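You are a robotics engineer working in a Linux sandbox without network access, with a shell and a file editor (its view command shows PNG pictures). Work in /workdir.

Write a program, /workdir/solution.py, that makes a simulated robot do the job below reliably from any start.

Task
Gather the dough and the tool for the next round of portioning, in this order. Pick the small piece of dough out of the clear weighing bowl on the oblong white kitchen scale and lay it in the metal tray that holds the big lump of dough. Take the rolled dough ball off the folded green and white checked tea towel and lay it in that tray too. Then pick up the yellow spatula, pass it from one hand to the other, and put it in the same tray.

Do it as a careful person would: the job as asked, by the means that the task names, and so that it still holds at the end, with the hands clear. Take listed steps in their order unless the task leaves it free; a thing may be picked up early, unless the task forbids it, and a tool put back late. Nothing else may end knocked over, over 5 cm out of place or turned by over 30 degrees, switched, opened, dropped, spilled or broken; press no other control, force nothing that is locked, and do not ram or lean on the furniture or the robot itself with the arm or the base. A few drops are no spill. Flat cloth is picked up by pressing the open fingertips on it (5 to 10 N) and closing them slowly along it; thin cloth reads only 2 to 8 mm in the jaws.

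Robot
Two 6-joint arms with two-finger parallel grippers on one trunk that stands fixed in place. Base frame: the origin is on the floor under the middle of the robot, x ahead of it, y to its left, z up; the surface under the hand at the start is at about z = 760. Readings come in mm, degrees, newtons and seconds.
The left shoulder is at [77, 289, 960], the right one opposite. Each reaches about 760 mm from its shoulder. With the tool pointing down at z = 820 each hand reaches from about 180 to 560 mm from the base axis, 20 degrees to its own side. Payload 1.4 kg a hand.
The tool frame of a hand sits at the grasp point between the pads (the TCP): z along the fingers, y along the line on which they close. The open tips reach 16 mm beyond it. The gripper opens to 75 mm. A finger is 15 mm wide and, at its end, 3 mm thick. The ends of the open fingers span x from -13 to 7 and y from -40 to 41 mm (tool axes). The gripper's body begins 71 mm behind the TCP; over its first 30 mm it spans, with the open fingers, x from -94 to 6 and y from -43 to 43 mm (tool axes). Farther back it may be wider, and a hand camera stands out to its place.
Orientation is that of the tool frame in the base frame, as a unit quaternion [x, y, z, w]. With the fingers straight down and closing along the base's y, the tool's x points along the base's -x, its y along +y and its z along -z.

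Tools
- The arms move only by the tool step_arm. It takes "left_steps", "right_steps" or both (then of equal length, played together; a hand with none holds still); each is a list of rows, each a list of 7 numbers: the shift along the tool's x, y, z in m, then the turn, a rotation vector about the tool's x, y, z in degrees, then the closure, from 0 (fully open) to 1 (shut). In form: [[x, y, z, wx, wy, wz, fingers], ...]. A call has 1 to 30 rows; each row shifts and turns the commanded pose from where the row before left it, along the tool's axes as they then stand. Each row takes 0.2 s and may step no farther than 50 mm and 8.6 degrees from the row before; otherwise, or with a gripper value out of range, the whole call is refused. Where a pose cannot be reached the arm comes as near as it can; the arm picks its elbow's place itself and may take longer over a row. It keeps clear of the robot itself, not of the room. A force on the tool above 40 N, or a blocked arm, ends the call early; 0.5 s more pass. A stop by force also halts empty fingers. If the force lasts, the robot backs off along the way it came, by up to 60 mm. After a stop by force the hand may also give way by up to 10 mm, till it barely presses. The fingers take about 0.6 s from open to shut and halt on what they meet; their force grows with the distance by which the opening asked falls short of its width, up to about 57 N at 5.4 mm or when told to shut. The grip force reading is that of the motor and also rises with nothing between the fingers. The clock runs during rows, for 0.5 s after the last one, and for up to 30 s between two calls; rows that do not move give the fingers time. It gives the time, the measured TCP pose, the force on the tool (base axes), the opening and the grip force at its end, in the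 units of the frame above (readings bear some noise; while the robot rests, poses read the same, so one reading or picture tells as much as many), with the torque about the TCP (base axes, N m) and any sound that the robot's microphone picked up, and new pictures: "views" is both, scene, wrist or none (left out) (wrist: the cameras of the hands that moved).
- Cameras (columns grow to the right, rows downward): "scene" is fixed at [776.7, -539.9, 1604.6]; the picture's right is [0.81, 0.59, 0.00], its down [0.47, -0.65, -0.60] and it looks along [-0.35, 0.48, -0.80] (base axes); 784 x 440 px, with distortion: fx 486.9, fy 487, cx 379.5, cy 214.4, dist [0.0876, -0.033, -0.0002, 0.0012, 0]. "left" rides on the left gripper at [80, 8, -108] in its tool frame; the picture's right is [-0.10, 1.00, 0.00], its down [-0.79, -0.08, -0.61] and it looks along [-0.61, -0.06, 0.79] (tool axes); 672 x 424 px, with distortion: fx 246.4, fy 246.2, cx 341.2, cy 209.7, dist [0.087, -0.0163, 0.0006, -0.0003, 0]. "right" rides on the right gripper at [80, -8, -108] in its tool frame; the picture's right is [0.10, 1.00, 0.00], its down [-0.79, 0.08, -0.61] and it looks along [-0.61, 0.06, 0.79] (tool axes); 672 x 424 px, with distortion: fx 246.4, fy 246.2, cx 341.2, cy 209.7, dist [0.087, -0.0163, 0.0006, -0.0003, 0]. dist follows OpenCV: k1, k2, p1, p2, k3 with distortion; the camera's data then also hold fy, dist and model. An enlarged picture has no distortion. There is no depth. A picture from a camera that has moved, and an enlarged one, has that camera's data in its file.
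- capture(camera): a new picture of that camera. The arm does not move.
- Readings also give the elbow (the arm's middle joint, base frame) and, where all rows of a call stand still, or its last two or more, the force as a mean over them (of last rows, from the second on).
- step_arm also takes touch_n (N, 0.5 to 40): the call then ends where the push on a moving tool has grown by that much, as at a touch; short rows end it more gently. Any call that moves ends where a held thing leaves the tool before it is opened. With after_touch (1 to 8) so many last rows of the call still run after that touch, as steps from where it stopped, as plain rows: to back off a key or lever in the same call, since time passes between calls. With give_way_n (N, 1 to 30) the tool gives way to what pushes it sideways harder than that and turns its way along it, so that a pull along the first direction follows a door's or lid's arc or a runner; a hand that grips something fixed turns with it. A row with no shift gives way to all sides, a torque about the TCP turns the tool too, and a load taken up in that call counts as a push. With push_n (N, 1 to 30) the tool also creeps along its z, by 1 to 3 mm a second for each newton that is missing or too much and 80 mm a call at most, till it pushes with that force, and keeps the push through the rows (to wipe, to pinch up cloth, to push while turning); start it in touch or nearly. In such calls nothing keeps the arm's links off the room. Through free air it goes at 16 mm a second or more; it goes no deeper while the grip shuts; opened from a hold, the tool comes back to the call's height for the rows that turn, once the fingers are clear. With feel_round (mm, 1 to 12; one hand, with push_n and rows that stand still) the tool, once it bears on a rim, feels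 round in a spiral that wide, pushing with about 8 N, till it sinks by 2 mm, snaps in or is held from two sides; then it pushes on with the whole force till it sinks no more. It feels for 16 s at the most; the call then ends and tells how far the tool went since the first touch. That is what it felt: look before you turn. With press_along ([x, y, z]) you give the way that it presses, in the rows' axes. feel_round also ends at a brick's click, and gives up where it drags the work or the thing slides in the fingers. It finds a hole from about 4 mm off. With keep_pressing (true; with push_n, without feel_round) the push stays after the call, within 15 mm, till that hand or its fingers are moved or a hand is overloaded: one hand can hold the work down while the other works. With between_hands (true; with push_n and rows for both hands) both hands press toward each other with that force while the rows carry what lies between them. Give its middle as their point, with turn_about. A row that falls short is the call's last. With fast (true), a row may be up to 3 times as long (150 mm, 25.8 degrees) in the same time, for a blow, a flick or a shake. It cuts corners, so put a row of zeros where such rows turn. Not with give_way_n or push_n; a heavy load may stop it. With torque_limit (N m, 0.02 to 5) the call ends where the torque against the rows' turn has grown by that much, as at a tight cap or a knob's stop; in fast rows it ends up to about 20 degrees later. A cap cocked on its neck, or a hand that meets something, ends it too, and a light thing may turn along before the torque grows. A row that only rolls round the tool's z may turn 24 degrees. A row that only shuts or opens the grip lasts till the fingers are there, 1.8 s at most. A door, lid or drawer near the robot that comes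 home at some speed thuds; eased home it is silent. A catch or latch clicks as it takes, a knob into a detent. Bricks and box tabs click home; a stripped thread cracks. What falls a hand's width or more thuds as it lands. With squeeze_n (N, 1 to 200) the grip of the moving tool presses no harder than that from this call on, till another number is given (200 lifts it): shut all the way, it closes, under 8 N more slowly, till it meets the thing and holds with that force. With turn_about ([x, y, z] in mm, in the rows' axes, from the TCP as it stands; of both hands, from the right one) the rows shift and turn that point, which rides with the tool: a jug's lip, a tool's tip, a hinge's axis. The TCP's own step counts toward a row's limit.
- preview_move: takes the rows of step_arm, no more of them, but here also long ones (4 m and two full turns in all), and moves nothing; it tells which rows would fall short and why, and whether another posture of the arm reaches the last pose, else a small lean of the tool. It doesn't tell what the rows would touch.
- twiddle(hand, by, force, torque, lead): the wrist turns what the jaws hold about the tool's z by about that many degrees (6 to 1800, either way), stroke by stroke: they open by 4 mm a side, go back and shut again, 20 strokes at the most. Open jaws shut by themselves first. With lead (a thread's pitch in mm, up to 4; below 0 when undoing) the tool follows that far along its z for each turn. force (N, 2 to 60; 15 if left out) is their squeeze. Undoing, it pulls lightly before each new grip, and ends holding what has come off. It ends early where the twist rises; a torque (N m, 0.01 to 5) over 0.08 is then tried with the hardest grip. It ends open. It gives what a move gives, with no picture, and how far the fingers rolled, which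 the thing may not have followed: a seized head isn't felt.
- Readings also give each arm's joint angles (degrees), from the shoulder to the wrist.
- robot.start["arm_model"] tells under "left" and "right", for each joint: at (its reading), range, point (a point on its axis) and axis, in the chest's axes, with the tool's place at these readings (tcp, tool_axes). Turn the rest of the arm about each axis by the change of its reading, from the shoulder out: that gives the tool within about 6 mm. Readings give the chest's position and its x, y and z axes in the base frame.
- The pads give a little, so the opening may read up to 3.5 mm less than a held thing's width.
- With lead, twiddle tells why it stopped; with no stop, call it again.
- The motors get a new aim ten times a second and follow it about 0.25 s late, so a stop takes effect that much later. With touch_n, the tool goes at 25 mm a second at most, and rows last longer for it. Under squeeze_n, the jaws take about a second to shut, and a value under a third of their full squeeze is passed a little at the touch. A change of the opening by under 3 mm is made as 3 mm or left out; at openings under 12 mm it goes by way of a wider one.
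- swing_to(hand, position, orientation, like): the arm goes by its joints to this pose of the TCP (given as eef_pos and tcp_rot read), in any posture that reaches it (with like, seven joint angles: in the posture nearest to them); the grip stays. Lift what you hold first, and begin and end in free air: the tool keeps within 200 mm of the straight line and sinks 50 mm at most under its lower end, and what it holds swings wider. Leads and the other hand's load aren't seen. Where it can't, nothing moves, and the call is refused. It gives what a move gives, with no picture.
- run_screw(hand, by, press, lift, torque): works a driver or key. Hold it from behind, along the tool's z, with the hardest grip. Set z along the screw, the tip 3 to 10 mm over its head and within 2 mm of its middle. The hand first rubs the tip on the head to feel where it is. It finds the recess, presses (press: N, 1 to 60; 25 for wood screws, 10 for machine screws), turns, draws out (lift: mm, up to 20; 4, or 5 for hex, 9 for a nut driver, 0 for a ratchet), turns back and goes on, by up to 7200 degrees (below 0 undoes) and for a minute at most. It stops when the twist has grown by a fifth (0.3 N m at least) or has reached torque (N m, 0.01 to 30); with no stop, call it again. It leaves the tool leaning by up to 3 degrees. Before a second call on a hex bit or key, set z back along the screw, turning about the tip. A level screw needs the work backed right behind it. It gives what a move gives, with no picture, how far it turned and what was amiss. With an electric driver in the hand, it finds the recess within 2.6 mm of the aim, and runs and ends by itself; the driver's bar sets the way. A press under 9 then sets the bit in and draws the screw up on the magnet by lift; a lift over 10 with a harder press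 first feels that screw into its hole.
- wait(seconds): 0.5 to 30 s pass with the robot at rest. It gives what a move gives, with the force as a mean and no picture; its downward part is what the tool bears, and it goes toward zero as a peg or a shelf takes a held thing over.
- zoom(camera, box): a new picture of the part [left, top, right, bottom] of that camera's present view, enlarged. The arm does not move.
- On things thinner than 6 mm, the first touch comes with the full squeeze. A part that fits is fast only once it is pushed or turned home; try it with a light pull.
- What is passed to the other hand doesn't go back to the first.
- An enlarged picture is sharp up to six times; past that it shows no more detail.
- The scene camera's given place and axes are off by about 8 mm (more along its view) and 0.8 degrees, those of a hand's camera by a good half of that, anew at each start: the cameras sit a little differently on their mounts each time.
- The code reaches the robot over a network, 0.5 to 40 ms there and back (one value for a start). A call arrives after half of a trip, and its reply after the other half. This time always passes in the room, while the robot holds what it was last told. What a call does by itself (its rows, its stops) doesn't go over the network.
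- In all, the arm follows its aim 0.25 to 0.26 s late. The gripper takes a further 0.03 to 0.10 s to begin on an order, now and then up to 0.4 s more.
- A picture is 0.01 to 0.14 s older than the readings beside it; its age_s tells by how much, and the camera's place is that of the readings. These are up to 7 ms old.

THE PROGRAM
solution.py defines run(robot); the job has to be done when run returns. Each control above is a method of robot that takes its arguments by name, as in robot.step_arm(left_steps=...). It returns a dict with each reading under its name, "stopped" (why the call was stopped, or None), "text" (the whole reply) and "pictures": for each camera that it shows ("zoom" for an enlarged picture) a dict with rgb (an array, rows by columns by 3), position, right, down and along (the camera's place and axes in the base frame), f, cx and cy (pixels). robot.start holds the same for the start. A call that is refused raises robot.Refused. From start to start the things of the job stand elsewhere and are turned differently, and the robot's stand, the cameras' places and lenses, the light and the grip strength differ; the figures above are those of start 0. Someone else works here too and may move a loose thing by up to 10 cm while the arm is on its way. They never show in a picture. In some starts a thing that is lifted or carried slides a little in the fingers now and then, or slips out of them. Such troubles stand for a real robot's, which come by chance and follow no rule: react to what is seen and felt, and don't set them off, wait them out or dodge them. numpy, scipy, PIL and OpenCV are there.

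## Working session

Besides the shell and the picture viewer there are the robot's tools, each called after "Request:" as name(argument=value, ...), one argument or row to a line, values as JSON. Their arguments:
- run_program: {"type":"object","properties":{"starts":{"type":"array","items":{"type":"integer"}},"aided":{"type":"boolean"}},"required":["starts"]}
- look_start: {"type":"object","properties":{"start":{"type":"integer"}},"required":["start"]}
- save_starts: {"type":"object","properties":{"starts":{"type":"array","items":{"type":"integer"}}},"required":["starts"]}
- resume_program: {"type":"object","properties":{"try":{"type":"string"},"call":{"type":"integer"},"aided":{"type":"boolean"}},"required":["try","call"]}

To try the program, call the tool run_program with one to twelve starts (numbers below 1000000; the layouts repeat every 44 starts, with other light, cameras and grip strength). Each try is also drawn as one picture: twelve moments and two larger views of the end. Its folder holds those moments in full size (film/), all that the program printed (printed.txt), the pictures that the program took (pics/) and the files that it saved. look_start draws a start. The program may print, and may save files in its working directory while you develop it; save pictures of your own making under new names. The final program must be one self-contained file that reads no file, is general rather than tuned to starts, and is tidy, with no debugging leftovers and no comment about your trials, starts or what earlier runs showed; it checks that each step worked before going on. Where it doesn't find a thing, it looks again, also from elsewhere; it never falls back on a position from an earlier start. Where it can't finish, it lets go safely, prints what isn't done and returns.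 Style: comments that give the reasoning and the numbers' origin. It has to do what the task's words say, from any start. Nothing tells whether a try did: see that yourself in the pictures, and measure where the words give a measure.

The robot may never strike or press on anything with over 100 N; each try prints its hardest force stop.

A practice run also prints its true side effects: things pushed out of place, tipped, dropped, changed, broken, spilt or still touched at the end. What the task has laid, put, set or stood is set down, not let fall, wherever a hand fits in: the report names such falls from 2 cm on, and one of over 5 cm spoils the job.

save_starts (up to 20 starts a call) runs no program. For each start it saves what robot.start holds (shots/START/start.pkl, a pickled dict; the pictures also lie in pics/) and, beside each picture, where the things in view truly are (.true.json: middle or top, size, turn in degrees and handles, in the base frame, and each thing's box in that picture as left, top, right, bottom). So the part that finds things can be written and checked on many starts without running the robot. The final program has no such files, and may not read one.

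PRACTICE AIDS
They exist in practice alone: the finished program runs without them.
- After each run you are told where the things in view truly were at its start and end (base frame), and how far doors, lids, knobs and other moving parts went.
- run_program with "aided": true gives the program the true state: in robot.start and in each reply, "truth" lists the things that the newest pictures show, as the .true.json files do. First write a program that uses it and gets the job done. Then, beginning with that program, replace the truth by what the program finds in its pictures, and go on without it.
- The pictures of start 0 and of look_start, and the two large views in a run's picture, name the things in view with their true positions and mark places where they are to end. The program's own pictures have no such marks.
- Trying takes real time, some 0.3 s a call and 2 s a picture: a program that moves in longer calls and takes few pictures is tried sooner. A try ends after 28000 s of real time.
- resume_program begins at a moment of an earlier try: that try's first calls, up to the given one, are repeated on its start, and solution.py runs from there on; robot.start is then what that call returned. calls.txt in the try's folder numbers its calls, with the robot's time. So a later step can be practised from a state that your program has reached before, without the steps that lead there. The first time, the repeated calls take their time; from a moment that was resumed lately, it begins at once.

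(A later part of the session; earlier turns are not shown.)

Request:
run_program(
  starts=[3024,3041,3079,3083,3100,3149,3172,3202,3230,3268,3309,3333],
)

```text
start 3024: the program ran to its end; ended at 519 s after 251 calls; force stops 0; side effects: none; picture: runs/069_start3024/film.png
truly, at the start (base frame, mm): dough piece middle [763.0, 218.0, 812.0]; work tray top [558.0, 373.0, 763.0], turned -41.0 degrees; dough ball middle [502.0, 106.0, 786.0]; spatula middle [247.0, 198.0, 763.0], turned 50.0 degrees; work tray middle [558.0, 373.0, 774.0], turned -41.0 degrees; dough ball middle [330.0, 468.0, 773.0]; dough ball middle [366.0, 499.0, 774.0]; dough ball middle [329.0, 535.0, 772.0]; dough ball middle [407.0, 474.0, 774.0]; dough ball middle [299.0, 566.0, 774.0]; tray of dough balls middle [311.0, 560.0, 774.0], turned -42.0 degrees; dough ball middle [393.0, 532.0, 772.0]; dough ball middle [361.0, 568.0, 773.0]; dough ball middle [263.0, 603.0, 773.0]; dough ball middle [438.0, 510.0, 773.0]; dough ball middle [318.0, 605.0, 773.0]
truly, at the end (base frame, mm): dough piece middle [619.0, 305.0, 771.0]; work tray top [558.0, 373.0, 763.0], turned -41.0 degrees; dough ball middle [493.0, 298.0, 773.0]; spatula middle [506.0, 350.0, 766.0], turned -41.0 degrees; work tray middle [558.0, 373.0, 774.0], turned -41.0 degrees; dough ball middle [330.0, 468.0, 773.0]; dough ball middle [299.0, 566.0, 774.0]; dough ball middle [329.0, 535.0, 772.0]; dough ball middle [263.0, 603.0, 773.0]; tray of dough balls middle [311.0, 560.0, 774.0], turned -42.0 degrees; dough ball middle [366.0, 499.0, 774.0]; dough ball middle [224.0, 625.0, 774.0]; dough ball middle [318.0, 605.0, 773.0]; dough ball middle [361.0, 568.0, 773.0]; dough ball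 middle [285.0, 630.0, 772.0]; dough ball middle [393.0, 532.0, 772.0]
truly, parts that move: scale power button slides from 0 (shut) to 2 (open) mm: -0 at the start, -0 to 0.3 on the way, -0 at the end; scale zero button slides from 0 (shut) to 2 (open) mm: -0 at the start, -0 to -0 on the way, -0 at the end; round scale power button slides from 0 (shut) to 2 (open) mm: -0 at the start, -0 to -0 on the way, -0 at the end; round scale tare button slides from 0 (shut) to 2 (open) mm: -0 at the start, -0 to -0 on the way, -0 at the end

start 3041: the program ran to its end; ended at 587 s after 278 calls; force stops 0; side effects: none; picture: runs/069_start3041/film.png
truly, at the start (base frame, mm): dough piece middle [763.0, 218.0, 812.0]; work tray top [558.0, 373.0, 763.0], turned -41.0 degrees; dough ball middle [502.0, 106.0, 786.0]; spatula middle [255.0, 189.0, 763.0], turned -15.0 degrees; work tray middle [558.0, 373.0, 774.0], turned -41.0 degrees; dough ball middle [330.0, 468.0, 773.0]; dough ball middle [366.0, 499.0, 774.0]; dough ball middle [407.0, 474.0, 774.0]; dough ball middle [329.0, 535.0, 772.0]; dough ball middle [393.0, 532.0, 772.0]; dough ball middle [299.0, 566.0, 774.0]; dough ball middle [438.0, 510.0, 773.0]; tray of dough balls middle [311.0, 560.0, 774.0], turned -42.0 degrees; dough ball middle [361.0, 568.0, 773.0]; folded tea towel middle [467.0, 106.0, 768.0], turned -45.0 degrees; dough ball middle [421.0, 566.0, 773.0]
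truly, at the end (base frame, mm): dough piece middle [543.0, 249.0, 773.0]; work tray top [558.0, 372.0, 763.0], turned -41.0 degrees; dough ball middle [457.0, 393.0, 773.0]; spatula middle [544.0, 316.0, 766.0], turned -12.0 degrees; work tray middle [558.0, 372.0, 774.0], turned -41.0 degrees; dough ball middle [330.0, 468.0, 773.0]; dough ball middle [299.0, 566.0, 774.0]; dough ball middle [329.0, 535.0, 772.0]; dough ball middle [263.0, 603.0, 773.0]; tray of dough balls middle [311.0, 560.0, 774.0], turned -42.0 degrees; dough ball middle [366.0, 499.0, 774.0]; dough ball middle [224.0, 625.0, 774.0]; dough ball middle [318.0, 605.0, 773.0]; dough ball middle [361.0, 568.0, 773.0]; dough ball middle [285.0, 630.0, 772.0]; dough ball middle [393.0, 532.0, 772.0]
truly, parts that move: scale zero button slides from 0 (shut) to 2 (open) mm: -0 at the start, -0 to -0 on the way, -0 at the end; scale power button slides from 0 (shut) to 2 (open) mm: -0 at the start, -0 to -0 on the way, -0 at the end; round scale power button slides from 0 (shut) to 2 (open) mm: -0 at the start, -0 to -0 on the way, -0 at the end; round scale tare button slides from 0 (shut) to 2 (open) mm: -0 at the start, -0 to -0 on the way, -0 at the end
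the piece of dough: it isn't in the left hand any more
the piece of dough: the left arm was stopped in row 5 (left hand): the held thing left the tool; the commanded pose is now the measured one

start 3079: the program ran to its end; ended at 474 s after 224 calls; force stops 0; side effects: none; picture: runs/069_start3079/film.png
truly, at the start (base frame, mm): dough piece middle [253.0, -727.0, 812.0]; work tray top [408.0, -523.0, 763.0], turned -131.0 degrees; dough ball middle [141.0, -467.0, 786.0]; spatula middle [229.0, -161.0, 763.0], turned -9.0 degrees; work tray middle [408.0, -523.0, 774.0], turned -131.0 degrees; folded tea towel middle [141.0, -431.0, 768.0], turned -135.0 degrees; dough piece middle [445.0, -475.0, 770.0]; dough piece middle [403.0, -540.0, 773.0]; dough ball middle [510.0, -372.0, 774.0]; dough ball middle [503.0, -294.0, 773.0]; dough piece middle [397.0, -574.0, 771.0]; dough piece middle [422.0, -563.0, 772.0]; dough ball middle [535.0, -330.0, 774.0]; dough ball middle [545.0, -403.0, 773.0]; dough lump middle [516.0, -525.0, 780.0]; dough ball middle [567.0, -358.0, 772.0]
truly, at the end (base frame, mm): dough piece middle [334.0, -567.0, 771.0]; work tray top [408.0, -523.0, 763.0], turned -131.0 degrees; dough ball middle [422.0, -656.0, 773.0]; spatula middle [348.0, -469.0, 766.0], turned 47.0 degrees; work tray middle [408.0, -523.0, 774.0], turned -131.0 degrees; folded tea towel middle [142.0, -431.0, 768.0], turned -135.0 degrees; scale zero button middle [180.0, -644.0, 787.0], slid to -0.0 (shut 0.0, open 2.0); scale power button middle [266.0, -658.0, 787.0], slid to -0.0 (shut 0.0, open 2.0); dough piece middle [403.0, -540.0, 773.0]; dough piece middle [397.0, -574.0, 771.0]; dough piece middle [422.0,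 -563.0, 772.0]; dough piece middle [445.0, -475.0, 770.0]; weighing bowl middle [210.0, -743.0, 833.0], turned 171.0 degrees; dough piece middle [412.0, -613.0, 770.0]; kitchen scale middle [212.0, -713.0, 780.0], turned 171.0 degrees; dough piece middle [434.0, -598.0, 771.0]
truly, parts that move: scale zero button slides from 0 (shut) to 2 (open) mm: -0 at the start, -0 to -0 on the way, -0 at the end; scale power button slides from 0 (shut) to 2 (open) mm: -0 at the start, -0 to -0 on the way, -0 at the end; round scale power button slides from 0 (shut) to 2 (open) mm: -0 at the start, -0 to -0 on the way, -0 at the end; round scale tare button slides from 0 (shut) to 2 (open) mm: -0 at the start, -0 to -0 on the way, -0 at the end

start 3083: the program ran to its end; ended at 316 s after 157 calls; force stops 0; side effects: none; picture: runs/069_start3083/film.png
truly, at the start (base frame, mm): dough piece middle [643.0, -336.0, 812.0]; work tray top [608.0, -81.0, 763.0], turned -86.0 degrees; dough ball middle [380.0, -230.0, 786.0]; spatula middle [258.0, 62.0, 763.0], turned -76.0 degrees; work tray middle [608.0, -81.0, 774.0], turned -86.0 degrees; folded tea towel middle [355.0, -205.0, 768.0], turned -90.0 degrees; scale zero button middle [532.0, -328.0, 787.0], slid to -0.0 (shut 0.0, open 2.0); scale power button middle [604.0, -277.0, 787.0], slid to -0.0 (shut 0.0, open 2.0); dough ball middle [514.0, 148.0, 773.0]; dough piece middle [617.0, -97.0, 773.0]; weighing bowl middle [622.0, -378.0, 833.0], turned -144.0 degrees; kitchen scale middle [604.0, -354.0, 780.0], turned -144.0 degrees; dough piece middle [637.0, -125.0, 771.0]; dough piece middle [601.0, -21.0, 770.0]; dough piece middle [647.0, -100.0, 772.0]; dough ball middle [561.0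, 145.0, 774.0]
truly, at the end (base frame, mm): dough piece middle [594.0, -155.0, 771.0]; work tray top [608.0, -81.0, 763.0], turned -86.0 degrees; dough ball middle [573.0, -60.0, 773.0]; spatula middle [522.0, -91.0, 766.0], turned -88.0 degrees; work tray middle [608.0, -81.0, 774.0], turned -86.0 degrees; folded tea towel middle [355.0, -205.0, 768.0], turned -90.0 degrees; scale zero button middle [532.0, -328.0, 787.0], slid to -0.0 (shut 0.0, open 2.0)
truly, parts that move: scale zero button slides from 0 (shut) to 2 (open) mm: -0 at the start, -0 to -0 on the way, -0 at the end; scale power button slides from 0 (shut) to 2 (open) mm: -0 at the start, -0 to -0 on the way, -0 at the end; round scale tare button slides from 0 (shut) to 2 (open) mm: -0 at the start, -0 to -0 on the way, -0 at the end; round scale power button slides from 0 (shut) to 2 (open) mm: -0 at the start, -0 to -0 on the way, -0 at the end
the dough ball: the right arm was stopped in row 3 (right hand): the held thing left the tool; the commanded pose is now the measured one

start 3100: the program ran to its end; ended at 210 s after 88 calls; force stops 0; side effects: none; picture: runs/069_start3100/film.png
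truly, at the start (base frame, mm): dough piece middle [643.0, -336.0, 812.0]; work tray top [608.0, -81.0, 763.0], turned -86.0 degrees; dough ball middle [380.0, -230.0, 786.0]; spatula middle [252.0, 84.0, 763.0], turned -137.0 degrees; work tray middle [608.0, -81.0, 774.0], turned -86.0 degrees; folded tea towel middle [355.0, -205.0, 768.0], turned -90.0 degrees; scale zero button middle [532.0, -328.0, 787.0], slid to -0.0 (shut 0.0, open 2.0); dough ball middle [514.0, 148.0, 773.0]; scale power button middle [604.0, -277.0, 787.0], slid to -0.0 (shut 0.0, open 2.0); weighing bowl middle [622.0, -378.0, 833.0], turned -144.0 degrees; dough piece middle [617.0, -97.0, 773.0]; kitchen scale middle [604.0, -354.0, 780.0], turned -144.0 degrees; dough ball middle [561.0, 145.0, 774.0]; dough ball middle [574.0, 97.0, 774.0]; dough piece middle [637.0, -125.0, 771.0]; dough ball middle [561.0, 195.0, 772.0]
truly, at the end (base frame, mm): dough piece middle [643.0, -336.0, 812.0]; work tray top [608.0, -81.0, 763.0], turned -86.0 degrees; dough ball middle [380.0, -230.0, 786.0]; spatula middle [252.0, 84.0, 763.0], turned -137.0 degrees; work tray middle [608.0, -81.0, 774.0], turned -86.0 degrees; folded tea towel middle [355.0, -205.0, 768.0], turned -90.0 degrees; scale zero button middle [532.0, -328.0, 787.0], slid to -0.0 (shut 0.0, open 2.0); dough ball middle [550.0, 334.0, 774.0]
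truly, parts that move: scale zero button slides from 0 (shut) to 2 (open) mm: -0 at the start, -0 to -0 on the way, -0 at the end; scale power button slides from 0 (shut) to 2 (open) mm: -0 at the start, -0 to -0 on the way, -0 at the end
Stopped: the left hand's camera recognises nothing on the table. Still to be put in the tray: everything.

start 3149: the program ran to its end; ended at 454 s after 205 calls; force stops 0; side effects: none; picture: runs/069_start3149/film.png
truly, at the start (base frame, mm): dough piece middle [727.0, 182.0, 812.0]; work tray top [523.0, 337.0, 763.0], turned -41.0 degrees; dough ball middle [467.0, 71.0, 786.0]; spatula middle [244.0, 180.0, 763.0], turned -23.0 degrees; work tray middle [523.0, 337.0, 774.0], turned -41.0 degrees; dough ball middle [330.0, 464.0, 774.0]; dough ball middle [294.0, 432.0, 773.0]; dough ball middle [372.0, 439.0, 774.0]; dough ball middle [294.0, 499.0, 772.0]; dough ball middle [358.0, 497.0, 772.0]; dough ball middle [403.0, 474.0, 773.0]; dough ball middle [326.0, 533.0, 773.0]; dough ball middle [263.0, 530.0, 774.0]; dough ball middle [385.0, 531.0, 773.0]; tray of dough balls middle [276.0, 524.0, 774.0], turned -42.0 degrees; dough ball middle [423.0, 499.0, 773.0]
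truly, at the end (base frame, mm): dough piece middle [528.0, 208.0, 771.0]; work tray top [523.0, 337.0, 763.0], turned -41.0 degrees; dough ball middle [476.0, 242.0, 772.0]; spatula middle [465.0, 300.0, 766.0], turned 151.0 degrees; work tray middle [523.0, 337.0, 774.0], turned -41.0 degrees; dough ball middle [294.0, 432.0, 773.0]; dough ball middle [263.0, 530.0, 774.0]; dough ball middle [294.0, 499.0, 772.0]; tray of dough balls middle [276.0, 524.0, 774.0], turned -42.0 degrees; dough ball middle [227.0, 567.0, 773.0]; dough ball middle [330.0, 464.0, 774.0]; dough ball middle [282.0, 569.0, 773.0]; dough ball middle [326.0, 533.0, 773.0]; dough ball middle [188.0, 590.0, 774.0]; dough ball middle [249.0, 595.0, 772.0]; dough ball middle [358.0, 497.0, 772.0]
truly, parts that move: scale power button slides from 0 (shut) to 2 (open) mm: -0 at the start, -0 to -0 on the way, -0 at the end; scale zero button slides from 0 (shut) to 2 (open) mm: -0 at the start, -0 to -0 on the way, -0 at the end; round scale power button slides from 0 (shut) to 2 (open) mm: -0 at the start, -0 to -0 on the way, -0 at the end; round scale tare button slides from 0 (shut) to 2 (open) mm: -0 at the start, -0 to -0 on the way, -0 at the end
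the dough ball: the left arm was stopped in row 4 (left hand): the held thing left the tool; the commanded pose is now the measured one

start 3172: the program ran to its end; ended at 452 s after 229 calls; force stops 0; side effects: none; picture: runs/069_start3172/film.png
truly, at the start (base frame, mm): dough piece middle [693.0, -336.0, 812.0]; work tray top [658.0, -81.0, 763.0], turned -86.0 degrees; dough ball middle [430.0, -230.0, 786.0]; spatula middle [326.0, 31.0, 763.0], turned 159.0 degrees; work tray middle [658.0, -81.0, 774.0], turned -86.0 degrees; folded tea towel middle [405.0, -205.0, 768.0], turned -90.0 degrees; dough ball middle [564.0, 148.0, 773.0]; scale zero button middle [582.0, -328.0, 787.0], slid to -0.0 (shut 0.0, open 2.0); dough ball middle [611.0, 145.0, 774.0]; dough ball middle [624.0, 97.0, 774.0]; dough ball middle [611.0, 195.0, 772.0]; scale power button middle [654.0, -277.0, 787.0], slid to -0.0 (shut 0.0, open 2.0); dough ball middle [611.0, 239.0, 774.0]; tray of dough balls middle [616.0, 226.0, 774.0], turned -87.0 degrees; dough ball middle [654.0, 148.0, 772.0]; dough piece middle [667.0, -97.0, 773.0]
truly, at the end (base frame, mm): dough piece middle [653.0, -171.0, 771.0]; work tray top [658.0, -81.0, 763.0], turned -86.0 degrees; dough ball middle [620.0, -125.0, 774.0]; spatula middle [584.0, -75.0, 766.0], turned 77.0 degrees; work tray middle [658.0, -81.0, 774.0], turned -86.0 degrees; folded tea towel middle [405.0, -206.0, 768.0], turned -90.0 degrees
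truly, parts that move: scale zero button slides from 0 (shut) to 2 (open) mm: -0 at the start, -0 to -0 on the way, -0 at the end; scale power button slides from 0 (shut) to 2 (open) mm: -0 at the start, -0 to -0 on the way, -0 at the end; round scale tare button slides from 0 (shut) to 2 (open) mm: -0 at the start, -0 to -0 on the way, -0 at the end; round scale power button slides from 0 (shut) to 2 (open) mm: -0 at the start, -0 to -0 on the way, -0 at the end
the dough ball: it isn't in the right hand any more

start 3202: the program ran to its end; ended at 356 s after 179 calls; force stops 0; side effects: none; picture: runs/069_start3202/film.png
truly, at the start (base frame, mm): dough piece middle [288.0, -692.0, 812.0]; work tray top [443.0, -487.0, 763.0], turned -131.0 degrees; dough ball middle [177.0, -431.0, 786.0]; spatula middle [232.0, -179.0, 763.0], turned -48.0 degrees; work tray middle [443.0, -487.0, 774.0], turned -131.0 degrees; folded tea towel middle [177.0, -396.0, 768.0], turned -135.0 degrees; dough piece middle [480.0, -440.0, 770.0]; dough piece middle [439.0, -504.0, 773.0]; dough ball middle [538.0, -259.0, 773.0]; dough ball middle [545.0, -337.0, 774.0]; dough piece middle [432.0, -539.0, 771.0]; dough piece middle [457.0, -528.0, 772.0]; scale zero button middle [215.0, -609.0, 787.0], slid to -0.0 (shut 0.0, open 2.0); dough ball middle [570.0, -295.0, 774.0]; scale power button middle [302.0, -622.0, 787.0], slid to -0.0 (shut 0.0, open 2.0); dough ball middle [580.0, -367.0, 773.0]
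truly, at the end (base frame, mm): dough piece middle [374.0, -539.0, 771.0]; work tray top [444.0, -487.0, 763.0], turned -131.0 degrees; dough ball middle [418.0, -452.0, 773.0]; spatula middle [382.0, -414.0, 766.0], turned 47.0 degrees; work tray middle [444.0, -487.0, 774.0], turned -131.0 degrees; folded tea towel middle [177.0, -396.0, 768.0], turned -135.0 degrees; scale zero button middle [215.0, -609.0, 787.0], slid to -0.0 (shut 0.0, open 2.0); scale power button middle [302.0, -622.0, 787.0], slid to -0.0 (shut 0.0, open 2.0); weighing bowl middle [244.0, -705.0, 833.0], turned 172.0 degrees; kitchen scale middle [248.0, -677.0, 780.0], turned 171.0 degrees; dough piece middle [439.0, -505.0, 773.0]; dough piece middle [433.0, -539.0, 771.0]; dough piece middle [457.0, -528.0, 772.0]; dough piece middle [448.0, -577.0, 770.0]; dough piece middle [481.0, -440.0, 770.0]; dough piece middle [470.0, -563.0, 771.0]
truly, parts that move: scale zero button slides from 0 (shut) to 2 (open) mm: -0 at the start, -0 to -0 on the way, -0 at the end; scale power button slides from 0 (shut) to 2 (open) mm: -0 at the start, -0 to -0 on the way, -0 at the end; round scale tare button slides from 0 (shut) to 2 (open) mm: -0 at the start, -0 to -0 on the way, -0 at the end; round scale power button slides from 0 (shut) to 2 (open) mm: -0 at the start, -0 to -0 on the way, -0 at the end
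the piece of dough: the right arm was stopped in row 4 (right hand): the held thing left the tool; the commanded pose is now the measured one

start 3230: the program ran to its end; ended at 366 s after 180 calls; force stops 0; side effects: none; picture: runs/069_start3230/film.png
truly, at the start (base frame, mm): dough piece middle [643.0, -336.0, 812.0]; work tray top [608.0, -81.0, 763.0], turned -86.0 degrees; dough ball middle [380.0, -230.0, 786.0]; spatula middle [319.0, 24.0, 763.0], turned 104.0 degrees; work tray middle [608.0, -81.0, 774.0], turned -86.0 degrees; folded tea towel middle [355.0, -205.0, 768.0], turned -90.0 degrees; dough ball middle [514.0, 148.0, 773.0]; scale zero button middle [532.0, -328.0, 787.0], slid to -0.0 (shut 0.0, open 2.0); dough ball middle [561.0, 145.0, 774.0]; dough ball middle [574.0, 97.0, 774.0]; dough ball middle [561.0, 195.0, 772.0]; scale power button middle [604.0, -277.0, 787.0], slid to -0.0 (shut 0.0, open 2.0); dough ball middle [561.0, 239.0, 774.0]; tray of dough balls middle [566.0, 226.0, 774.0], turned -87.0 degrees; dough ball middle [604.0, 148.0, 772.0]; dough ball middle [620.0, 101.0, 773.0]
truly, at the end (base frame, mm): dough piece middle [588.0, -162.0, 771.0]; work tray top [608.0, -81.0, 763.0], turned -86.0 degrees; dough ball middle [563.0, 12.0, 773.0]; spatula middle [524.0, -100.0, 766.0], turned -85.0 degrees; work tray middle [608.0, -81.0, 774.0], turned -86.0 degrees; folded tea towel middle [355.0, -206.0, 768.0], turned -90.0 degrees; scale zero button middle [532.0, -328.0, 787.0], slid to -0.0 (shut 0.0, open 2.0); dough ball middle [550.0, 334.0, 774.0]; dough ball middle [562.0, 291.0, 773.0]
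truly, parts that move: scale zero button slides from 0 (shut) to 2 (open) mm: -0 at the start, -0 to -0 on the way, -0 at the end; scale power button slides from 0 (shut) to 2 (open) mm: -0 at the start, -0 to -0 on the way, -0 at the end; round scale tare button slides from 0 (shut) to 2 (open) mm: -0 at the start, -0 to -0 on the way, -0 at the end; round scale power button slides from 0 (shut) to 2 (open) mm: -0 at the start, -0 to -0 on the way, -0 at the end
the spatula: the left arm was stopped in row 5 (left hand): the held thing left the tool; the commanded pose is now the measured one
the spatula: it isn't in the left hand any more

start 3268: the program ran to its end; ended at 334 s after 162 calls; force stops 0; side effects: none; picture: runs/069_start3268/film.png
truly, at the start (base frame, mm): dough piece middle [643.0, -336.0, 812.0]; work tray top [608.0, -81.0, 763.0], turned -86.0 degrees; dough ball middle [380.0, -230.0, 786.0]; spatula middle [216.0, 8.0, 763.0], turned 108.0 degrees; work tray middle [608.0, -81.0, 774.0], turned -86.0 degrees; folded tea towel middle [355.0, -205.0, 768.0], turned -90.0 degrees; scale zero button middle [532.0, -329.0, 787.0], slid to -0.0 (shut 0.0, open 2.0); scale power button middle [604.0, -277.0, 787.0], slid to -0.0 (shut 0.0, open 2.0); dough ball middle [514.0, 147.0, 773.0]; weighing bowl middle [622.0, -379.0, 833.0], turned -144.0 degrees; kitchen scale middle [604.0, -354.0, 780.0], turned -144.0 degrees; dough ball middle [562.0, 144.0, 774.0]; dough ball middle [574.0, 97.0, 774.0]; dough piece middle [617.0, -97.0, 773.0]; dough piece middle [637.0, -126.0, 771.0]; dough ball middle [561.0, 195.0, 772.0]
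truly, at the end (base frame, mm): dough piece middle [584.0, -156.0, 771.0]; work tray top [608.0, -81.0, 763.0], turned -86.0 degrees; dough ball middle [573.0, -60.0, 773.0]; spatula middle [520.0, -67.0, 766.0], turned 93.0 degrees; work tray middle [608.0, -81.0, 774.0], turned -86.0 degrees; folded tea towel middle [355.0, -205.0, 768.0], turned -90.0 degrees; scale zero button middle [532.0, -329.0, 787.0], slid to -0.0 (shut 0.0, open 2.0); dough ball middle [550.0, 334.0, 774.0]
truly, parts that move: scale zero button slides from 0 (shut) to 2 (open) mm: -0 at the start, -0 to -0 on the way, -0 at the end; scale power button slides from 0 (shut) to 2 (open) mm: -0 at the start, -0 to -0 on the way, -0 at the end; round scale tare button slides from 0 (shut) to 2 (open) mm: -0 at the start, -0 to -0 on the way, -0 at the end; round scale power button slides from 0 (shut) to 2 (open) mm: -0 at the start, -0 to -0 on the way, -0 at the end

start 3309: the program ran to its end; ended at 331 s after 163 calls; force stops 0; side effects: none; picture: runs/069_start3309/film.png
truly, at the start (base frame, mm): dough piece middle [643.0, -386.0, 812.0]; work tray top [608.0, -131.0, 763.0], turned -86.0 degrees; dough ball middle [380.0, -280.0, 786.0]; spatula middle [264.0, 7.0, 763.0], turned 6.0 degrees; work tray middle [608.0, -131.0, 774.0], turned -86.0 degrees; folded tea towel middle [355.0, -255.0, 768.0], turned -90.0 degrees; dough ball middle [514.0, 97.0, 773.0]; dough ball middle [562.0, 94.0, 774.0]; dough ball middle [561.0, 145.0, 772.0]; dough ball middle [574.0, 47.0, 774.0]; dough ball middle [561.0, 189.0, 774.0]; tray of dough balls middle [566.0, 175.0, 774.0], turned -87.0 degrees; dough ball middle [604.0, 98.0, 772.0]; dough ball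 middle [562.0, 241.0, 773.0]; scale zero button middle [532.0, -379.0, 787.0], slid to -0.0 (shut 0.0, open 2.0); dough ball middle [607.0, 147.0, 773.0]
truly, at the end (base frame, mm): dough piece middle [604.0, -219.0, 771.0]; work tray top [608.0, -131.0, 763.0], turned -86.0 degrees; dough ball middle [507.0, -135.0, 773.0]; spatula middle [559.0, -107.0, 766.0], turned -89.0 degrees; work tray middle [608.0, -131.0, 774.0], turned -86.0 degrees; folded tea towel middle [355.0, -255.0, 768.0], turned -90.0 degrees; scale zero button middle [532.0, -379.0, 787.0], slid to -0.0 (shut 0.0, open 2.0); weighing bowl middle [623.0, -430.0, 833.0], turned -145.0 degrees; kitchen scale middle [604.0, -404.0, 780.0], turned -144.0 degrees
truly, parts that move: scale zero button slides from 0 (shut) to 2 (open) mm: -0 at the start, -0 to -0 on the way, -0 at the end; scale power button slides from 0 (shut) to 2 (open) mm: -0 at the start, -0 to -0 on the way, -0 at the end; round scale tare button slides from 0 (shut) to 2 (open) mm: -0 at the start, -0 to -0 on the way, -0 at the end; round scale power button slides from 0 (shut) to 2 (open) mm: -0 at the start, -0 to -0 on the way, -0 at the end

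start 3333: the program ran to its end; ended at 413 s after 199 calls; force stops 0; side effects: none; picture: runs/069_start3333/film.png
truly, at the start (base frame, mm): dough piece middle [643.0, -336.0, 812.0]; work tray top [608.0, -81.0, 763.0], turned -86.0 degrees; dough ball middle [380.0, -230.0, 786.0]; spatula middle [283.0, 17.0, 763.0], turned -22.0 degrees; work tray middle [608.0, -81.0, 774.0], turned -86.0 degrees; folded tea towel middle [355.0, -205.0, 768.0], turned -90.0 degrees; scale zero button middle [532.0, -329.0, 787.0], slid to -0.0 (shut 0.0, open 2.0); dough ball middle [514.0, 147.0, 773.0]; scale power button middle [604.0, -277.0, 787.0], slid to -0.0 (shut 0.0, open 2.0); dough ball middle [562.0, 144.0, 774.0]; weighing bowl middle [622.0, -379.0, 833.0], turned -144.0 degrees; dough ball middle [574.0, 97.0, 774.0]; kitchen scale middle [604.0, -354.0, 780.0], turned -144.0 degrees; dough ball middle [561.0, 195.0, 772.0]; dough piece middle [617.0, -97.0, 773.0]; dough piece middle [637.0, -126.0, 771.0]
truly, at the end (base frame, mm): dough piece middle [593.0, -172.0, 771.0]; work tray top [608.0, -81.0, 763.0], turned -86.0 degrees; dough ball middle [567.0, -63.0, 776.0]; spatula middle [517.0, -106.0, 766.0], turned -88.0 degrees; work tray middle [608.0, -81.0, 774.0], turned -86.0 degrees; folded tea towel middle [355.0, -205.0, 768.0], turned -90.0 degrees; scale zero button middle [532.0, -329.0, 787.0], slid to -0.0 (shut 0.0, open 2.0)
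truly, parts that move: scale zero button slides from 0 (shut) to 2 (open) mm: -0 at the start, -0 to -0 on the way, -0 at the end; scale power button slides from 0 (shut) to 2 (open) mm: -0 at the start, -0 to -0 on the way, -0 at the end; round scale tare button slides from 0 (shut) to 2 (open) mm: -0 at the start, -0 to -0 on the way, -0 at the end; round scale power button slides from 0 (shut) to 2 (open) mm: -0 at the start, -0 to -0 on the way, -0 at the end
the dough ball: the right arm was stopped in row 4 (right hand): the held thing left the tool; the commanded pose is now the measured one
the dough ball: it doesn't lie in the tray
```

```bash
cd /workdir; ls runs/069_start3100/pics | head -100; cat runs/069_start3100/printed.txt; wc -l src/*.py
```

```text
000_left.json
000_left.png
000_right.json
000_right.png
000_scene.json
000_scene.png
004_scene.json
004_scene.png
008_right.json
008_right.png
012_right.json
012_right.png
016_right.json
016_right.png
020_right.json
020_right.png
024_right.json
024_right.png
029_right.json
029_right.png
036_left.json
036_left.png
040_left.json
040_left.png
044_left.json
044_left.png
047_left.json
047_left.png
051_left.json
051_left.png
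056_left.json
056_left.png
063_right.json
063_right.png
067_right.json
067_right.png
071_right.json
071_right.png
074_right.json
074_right.png
078_right.json
078_right.png
083_right.json
083_right.png
088_left.json
088_left.png
092_left.json
092_left.png
095_left.json
095_left.png
099_left.json
099_left.png
102_left.json
102_left.png
107_left.json
107_left.png
Stopped: the left hand's camera recognises nothing on the table. Still to be put in the tray: everything.
   185 src/a_base.py
   150 src/b_view.py
   234 src/c_calib.py
   180 src/d_find.py
   135 src/e_eyes.py
   362 src/f_move.py
   289 src/g_plan.py
   226 src/h_bench.py
   630 src/i_job.py
  2391 total
```

```bash
cd /workdir; cat src/c_calib.py src/e_eyes.py
```

```text
# ---------------------------------------------------------------- calibration
# A hand lies some degrees and up to 20 mm from where it is read, and the cameras sit askew.
# A Kalman filter estimates these errors together with the places of landmarks (bits of dough,
# the towel's checks, the spatula's ends): every picture that shows some of them improves both.

GATE = 14.0                            # 99.9 % of the chi-square distribution in two dimensions

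# Standard deviations. A camera's turn (3) and shift (3) on its mount come first in both.
SCENE_ERRORS = np.array([0.55] * 3 + [4.5, 4.5, 9.0])
ARM_ERRORS = np.array([0.35] * 3 + [3.0, 3.0, 7.0]
                      + [1.0, 1.0, 1.0, 3.5, 3.5, 3.5]      # joint offsets
                      + [0.0, 0.05, 0.2, 0.2, 0.0, 0.0]     # give, degrees per N m
                      + [0.5, 0.5, 0.0, 10.0, 6.0, 6.0])    # turn and shift of the arm's base
MOUNT, OFFSETS, GIVE, BASE = slice(0, 6), slice(6, 12), slice(12, 18), slice(18, 24)
USUAL_GIVE = np.array([0.0, 0.04, 0.6, 0.25, 0.0, 0.0])
PLAY = np.array([0.13] * 3 + [0.5] * 3)        # how far the gears let a hand stray at one reading
# What the model leaves out, as a drift for each 100 degrees that the joints travel.
DRIFT = np.r_[np.zeros(6), [0.05] * 3, [0.2] * 3, np.zeros(9), [0.7] * 3]


def small_pose(errors):
    return errors[3:], Rotation.from_rotvec(errors[:3], degrees=True).as_matrix()


def bearings(rays):
    """Two numbers for a ray that stay close to angles in radians all over a wide picture."""
    return 2 * rays[..., :2] / (1 + rays[..., 2:])


def bearings_of(points, camera):
    return bearings(unit((points - camera[0]) @ camera[1]))


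def pair_up(expected, cov, seen, rarity):
    """The likeliest pairing of expected bearings (n, 2; covariance cov) with seen ones (m, 2).

    Balls and checks lie in grids, so the nearest is often the wrong one. Each plausible first
    pair is therefore tried; it narrows down the others, which are then added, the best first.
    A pair scores its log odds against chance, to which rarity (n, m) adds what the spot is worth.
    """
    n = len(expected)

    def gains(mean, cov, rarity):
        blocks = cov.reshape(n, 2, n, 2)[range(n), :, range(n)] + 1e-12 * np.eye(2)
        off = seen[None] - mean[:, None]
        chi2 = np.einsum("nmi,nij,nmj->nm", off, np.linalg.inv(blocks), off)
        odds = rarity - 0.5 * (chi2 + np.linalg.slogdet(2 * np.pi * blocks)[1][:, None])
        return np.where(chi2 < GATE, odds, -np.inf)

    first, pairings = gains(expected, cov, rarity), []
    for pair in map(tuple, np.argwhere(first > -np.inf)):
        mean, left, free, odds, score, pairs = expected, cov, rarity.copy(), first, 0.0, []
        best = (-np.inf, [])
        while odds[pair] > -np.inf:    # a poor pair may yet lead on to many good ones
            mark, spot = pair
            rows = slice(2 * mark, 2 * mark + 2)
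            gain = left[:, rows] @ np.linalg.inv(left[rows, rows])
            mean = mean + (gain @ (seen[spot] - mean[mark])).reshape(n, 2)
            left = left - gain @ left[rows]
            free[mark], free[:, spot] = -np.inf, -np.inf
            score, pairs = score + odds[pair], pairs + [pair]
            best = max(best, (score, pairs))
            odds = gains(mean, left, free)
            pair = np.unravel_index(odds.argmax(), odds.shape)
        pairings.append(best)
    best, pairs = max(pairings, default=(0.0, []))
    rival = max((score for score, others in pairings
                 if len(set(others) & set(pairs)) < len(others) / 2), default=0.0)
    return pairs if best > max(rival, 0.0) + 3 else []


def rarity_of(spot):
    """The log of the solid angle that a spot has to itself among those of its kind."""
    apart = [np.linalg.norm(other.ray - spot.ray) for other in spot.view.spots
             if other.kind == spot.kind and other is not spot]
    return 2 * np.log(min(apart + [0.5]))


def slopes(function, x):
    """The derivatives of a function's result by each entry of x, along a new last axis."""
    value = function(x)
    return np.stack([function(x + step) - value for step in 1e-3 * np.eye(len(x))], -1) / 1e-3


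class Calibration:
    PARTS = {"scene": slice(0, 6), "left": slice(6, 30), "right": slice(30, 54)}
    MARKS = 54                         # where the landmarks' places begin in the state

    def __init__(self, start):
        self.state = np.zeros(self.MARKS)
        self.cov = np.diag(np.r_[SCENE_ERRORS, ARM_ERRORS, ARM_ERRORS] ** 2)
        self.last_joints = {hand: joints_read(start, hand) for hand in SIDE}
        self.mount = {name: camera_pose(picture) for name, picture in start["pictures"].items()}
        for hand, q in self.last_joints.items():
            self.mount[hand] = chained(undone(forward_kinematics(hand, q)), self.mount[hand])
        self.kinds, self.sizes, self.blurs = [], [], []      # one entry for each landmark

    @property
    def marks(self):
        return self.state[self.MARKS:].reshape(-1, 3)

    def errors(self, name):
        return self.state[self.PARTS[name]]

    def doubt(self, hand):
        """How uncertain the wrist's offsets still are, in degrees."""
        return np.sqrt(self.cov.diagonal()[self.PARTS[hand]][OFFSETS][3:].max())

    def unsure(self, camera):
        """Whether it is a hand's camera that has yet to recognise anything."""
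        return camera != "scene" and self.doubt(camera) > 2.5

    @staticmethod
    def base_error(hand, errors):
        shift, rot = small_pose(errors[BASE])
        return shift + arm_base(hand) - rot @ arm_base(hand), rot

    @staticmethod
    def joint_error(q, errors):
        return errors[OFFSETS] + (USUAL_GIVE + errors[GIVE]) * gravity_torques(q)

    def true_pose(self, hand, q, errors=None):
        """Where the hand really is when its joints read q."""
        errors = self.errors(hand) if errors is None else errors
        return chained(self.base_error(hand, errors),
                       forward_kinematics(hand, q + self.joint_error(q, errors)))

    def joints_for(self, hand, pose):
        """What the joints read when the hand is really at a pose (or at each of a stack)."""
        errors = self.errors(hand)
        true = inverse_kinematics(hand, chained(undone(self.base_error(hand, errors)), pose))
        return true - self.joint_error(true - self.joint_error(true, errors), errors)

    def mounted(self, name, errors=None):
        """A camera's pose on its hand, or the scene camera's in the room."""
        errors = self.errors(name) if errors is None else errors
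        return chained(self.mount[name], small_pose(errors[MOUNT]))

    def camera(self, view, errors=None):
        if view.camera == "scene":
            return self.mounted("scene", errors)
        return chained(self.true_pose(view.camera, view.joints, errors),
                       self.mounted(view.camera, errors))

    def add_mark(self, spot, level, level_error):
        """Make a landmark of a spot whose level is known; sight() then has to pin it down."""
        self.state = np.r_[self.state, spot.at(level)]
        self.cov = np.pad(self.cov, (0, 3))
        self.cov[-3:, -3:] = np.diag([50.0, 50.0, level_error]) ** 2
        self.kinds.append(spot.kind)
        self.sizes.append(spot.size(level))
        # The middle of a ball shows alike from all sides, that of other things within 1 mm.
        self.blurs.append(0.4 if spot.kind == "dough" and spot.slimness < 1.15 else 1.0)
        return len(self.kinds) - 1

    def forget(self, mark):
        self.kinds[mark] = None

    def plausible(self, jacobian, noise, surprise):
        cov = jacobian @ self.cov @ jacobian.T + noise
        return surprise @ np.linalg.solve(cov, surprise) < GATE * len(surprise) / 2

    def corrected(self, jacobian, noise, surprise):
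        """The Kalman step: the new state and covariance."""
        cov = jacobian @ self.cov @ jacobian.T + noise
        gain = np.linalg.solve(cov, jacobian @ self.cov).T
        return self.state + gain @ surprise, self.cov - gain @ cov @ gain.T

    def expect(self, view, state):
        """The landmarks' bearings, linearised at a state: values, Jacobian and noise."""
        part, marks = self.PARTS[view.camera], state[self.MARKS:].reshape(-1, 3)
        camera, n = self.camera(view, state[part]), len(marks)
        by_errors = slopes(lambda e: bearings_of(marks, self.camera(view, e)).ravel(), state[part])
        by_places = slopes(lambda shift: bearings_of(marks + shift, camera), np.zeros(3))
        jacobian = np.zeros((2 * n, len(state)))
        jacobian[:, part], jacobian[:, self.MARKS:] = by_errors, block_diag(*by_places)
        play = by_errors[:, MOUNT] * PLAY * (view.camera != "scene")
        blur = np.hypot(self.blurs / np.linalg.norm(marks - camera[0], axis=1), 0.4 / view.f)
        expected = bearings_of(marks, camera) + (jacobian @ (self.state - state)).reshape(n, 2)
        return expected, jacobian, play @ play.T + np.diag(np.repeat(blur, 2) ** 2)

    def sight(self, view, given=None):
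        """Take in a view's spots, paired with landmarks as given or else as is likeliest."""
        spots = list(given.values()) if given else [s for s in view.spots if s.whole]
        if not spots or not self.kinds:
            return
        if view.camera != "scene":
            part = np.arange(self.MARKS)[self.PARTS[view.camera]]
            travel = np.linalg.norm(view.joints - self.last_joints[view.camera])
            self.cov[part, part] += DRIFT ** 2 * travel / 100
            self.last_joints[view.camera] = view.joints
        view.pose = self.camera(view)
        away = self.marks - view.pose[0]
        sizes = np.outer(np.linalg.norm(away, axis=1), [s.radius for s in spots])
        allowed = np.array([[s.kind == kind and (kind != "dough" or 0.8 < size / own < 1.25)
                             for s, size in zip(spots, row)]
                            for kind, own, row in zip(self.kinds, self.sizes, sizes)])
        allowed &= (unit(away) @ view.pose[1][:, 2] > 0.3)[:, None]
        rarity = np.where(allowed, [rarity_of(spot) for spot in spots], -np.inf)
        seen, state = bearings(np.array([s.ray for s in spots])), self.state
        unsure = self.unsure(view.camera)
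        for _ in range(3 if unsure else 2):    # a hand's first picture may be 8 degrees off
            expected, jacobian, noise = self.expect(view, state)
            pairs = [(mark, i) for i, mark in enumerate(given)] if given else pair_up(
                expected, jacobian @ self.cov @ jacobian.T + noise, seen, rarity)
            # Until a hand's errors are known, balls and checks have to be five to be told
            # apart. The spatula's ends can't be mistaken, so they count three each.
            proof = sum(1 if spots[i].kind in ("dough", "check") else 3 for _, i in pairs)
            if proof < (5 if unsure and not given else 1):
                return
            marks, which = np.array(pairs).T
            rows = (2 * marks[:, None] + [0, 1]).ravel()
            surprise = (seen[which] - expected[marks]).ravel()
            step = jacobian[rows], noise[np.ix_(rows, rows)], surprise
            if given and not self.plausible(*step):
                return
            state, cov = self.corrected(*step)
        self.state, self.cov = state, cov
        view.paired.update({mark: spots[i] for mark, i in pairs})
        view.pose = self.camera(view)

    def sight_own(self, hand, point, ray):
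        """Take in the ray on which a hand's camera sees a point of that same hand."""
        def expected(errors):
            return bearings_of(point, self.mounted(hand, errors))

        jacobian = np.zeros((2, len(self.state)))
        jacobian[:, self.PARTS[hand]] = slopes(expected, self.errors(hand))
        noise = np.eye(2) * 0.003 ** 2         # three quarters of a pixel
        surprise = bearings(ray) - expected(self.errors(hand))
        if self.plausible(jacobian, noise, surprise):
            self.state, self.cov = self.corrected(jacobian, noise, surprise)


# ---------------------------------------------------------------- looking

# The beam that carries the arms overhangs the table.
BEAM_FRONT, BEAM_END, BEAM_TOP = 157.0, 433.0, 853.0
BEAM = block((-76, BEAM_FRONT), (-BEAM_END, BEAM_END), (787, BEAM_TOP), step=25)


def off_beam(points):
    """How far points are from the beam or the space under it; below 0, how deep they are in."""
    beyond = np.stack([points[..., 0] - BEAM_FRONT, abs(points[..., 1]) - BEAM_END,
                       points[..., 2] - BEAM_TOP], -1)
    return np.linalg.norm(beyond.clip(0), axis=-1) + beyond.max(-1).clip(None, 0)


def behind_beam(cameras, points):
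    """Whether the beam hides, or all but hides, each point from each of some places above."""
    away = cameras[:, None] - points
    return off_beam(points + away * (BEAM_TOP - points[:, 2:]) / away[..., 2:]) < 6


def on_towel(spot):
    """Whether green checks show on a ring round a bit of dough."""
    rings = spot.at(TOWEL + DOUGH_MIDDLE) + np.vstack([25 * CIRCLE, 30 * CIRCLE, 35 * CIRCLE])
    return spot.view.sample(spot.view.green, rings).mean() > 0.1


def in_company(spot):
    """Whether a bit of dough is one of several, as are the balls in their tray."""
    place = spot.at(TRAY_FLOOR + DOUGH_MIDDLE)
    return sum(s.kind == "dough" and s.miss(place) < 90 for s in spot.view.spots) >= 3


def spatula_ends(view, play):
    """Spots at its ends. The beam may hide one, but three quarters of the length tell its place."""
    if (pose := find_spatula(view, play=play)) is None:
        return []
    line = placed(pose, np.linspace(*SPATULA_ENDS, 20))
    shown, rays = view.shows(line), unit((line - view.pose[0]) @ view.pose[1])
    if shown.mean() < 0.75 and not (shown[0] and shown[-1]):
        return []
    return [Spot("blade", view, rays[0]), Spot("ring", view, rays[-1])]


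class Eyes:
    """Takes the pictures and keeps the calibration up to date with them."""

    def __init__(self, robot, calibration, arms):
        self.robot, self.calibration, self.arms = robot, calibration, arms
        self.white = {name: white_of(p["rgb"]) for name, p in robot.start["pictures"].items()}

    def take(self, camera, picture=None, veil=None):
        """A new view (or one of a picture just taken), not yet used for the calibration."""
        if picture is None and camera in self.arms:
            self.arms[camera].rest()
        picture = picture or self.robot.capture(camera=camera)["pictures"][camera]
        joints = self.arms[camera].joints if camera in self.arms else None
        view = View(camera, joints, picture, self.white[camera])
        view.pose = self.calibration.camera(view)
        for hand, arm in self.arms.items():
            if camera in (hand, "scene"):
                for part in hand_parts(arm.opening):
                    view.cover(view.hidden, placed(arm.pose, part))
        view.cover(view.hidden, BEAM)
        if veil is not None:
            view.unveil(veil)
        view.spots = dough_blobs(view) + towel_checks(view)
        return view

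    def look(self, camera, veil=None):
        view = self.take(camera, veil=veil)
        self.calibration.sight(view)
        return view

    def refreshed(self, views):
        """Earlier views, placed by the calibration as it now stands."""
        for view in views:
            view.pose = self.calibration.camera(view)
        return views

    def learn(self, view):
        """Use a view of the undisturbed table, and make landmarks of what is new in it."""
        calibration = self.calibration
        view.pose = calibration.camera(view)
        play = (5, 5, 20, 30, 30, 20) if calibration.unsure(view.camera) else (1, 1, 20, 30, 30, 4)
        view.spots += spatula_ends(view, play)
        calibration.sight(view)
        if view.camera != "scene" and len(view.paired) < 2:
            return
        new = {}
        for spot in view.spots:
            level = self.level_of(spot)
            known = calibration.marks[[kind == spot.kind for kind in calibration.kinds]]
            if spot.whole and level and (spot.miss(known) > 16).all():
                new[calibration.add_mark(spot, *level)] = spot
        if new:
            calibration.sight(view, new)

    @staticmethod
    def level_of(spot):
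        """A spot's level and the doubt in it, if its kind and surroundings tell them."""
        if spot.kind == "check":
            return TOWEL - 6, 2.0       # the cloth's middle lies lower than its folds
        if spot.kind != "dough":
            return SPATULA_LEVEL + SPATULA_ENDS[int(spot.kind == "ring"), 2], 0.8
        level = TRAY_FLOOR + DOUGH_MIDDLE
        if spot.slimness > 1.3 or not 11 < spot.size(level) < 16.5:
            return None
        if on_towel(spot):
            return TOWEL + DOUGH_MIDDLE, 1.5
        return (level, 1.0) if in_company(spot) else None

    def find_fingertips(self, views):
        """Fix the camera's place on its hand by the open fingers, which stay dark in all views."""
        view, hand = views[0], views[0].camera
        brightest = np.max([v.grey / np.percentile(v.grey, 85) for v in views], 0).clip(0, 0.7)
        for sign in (-1, 1):
            view.pose = self.calibration.mounted(hand)
            points = finger(OPEN, sign)
            end = points[points[:, 2] > -12]
            tip = end[end[:, 2] > 5].mean(0)
            # The finger's end as it should look, drawn eight times as fine, and sought 24 px round.
            corner = view.pixels(tip).astype(int) - [14, 20]
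            outline = cv2.convexHull(((view.pixels(end) - corner + 0.5) * 8).astype("i"))
            drawing = cv2.fillConvexPoly(np.ones((256, 224), np.float32), outline, 0)
            drawing = cv2.resize(drawing, (28, 32), interpolation=cv2.INTER_AREA)
            left, top = corner - 24
            window = brightest[top:top + 80, left:left + 76].astype(np.float32)
            match = cv2.matchTemplate(window, drawing, cv2.TM_CCOEFF_NORMED)
            _, likeness, _, best = cv2.minMaxLoc(ndimage.zoom(match, 193 / 49))
            if likeness > 0.8:
                seen = view.rays(view.pixels(tip) + np.array(best) / 4 - 24)[0]
                self.calibration.sight_own(hand, tip, seen)
        self.refreshed(views)
```

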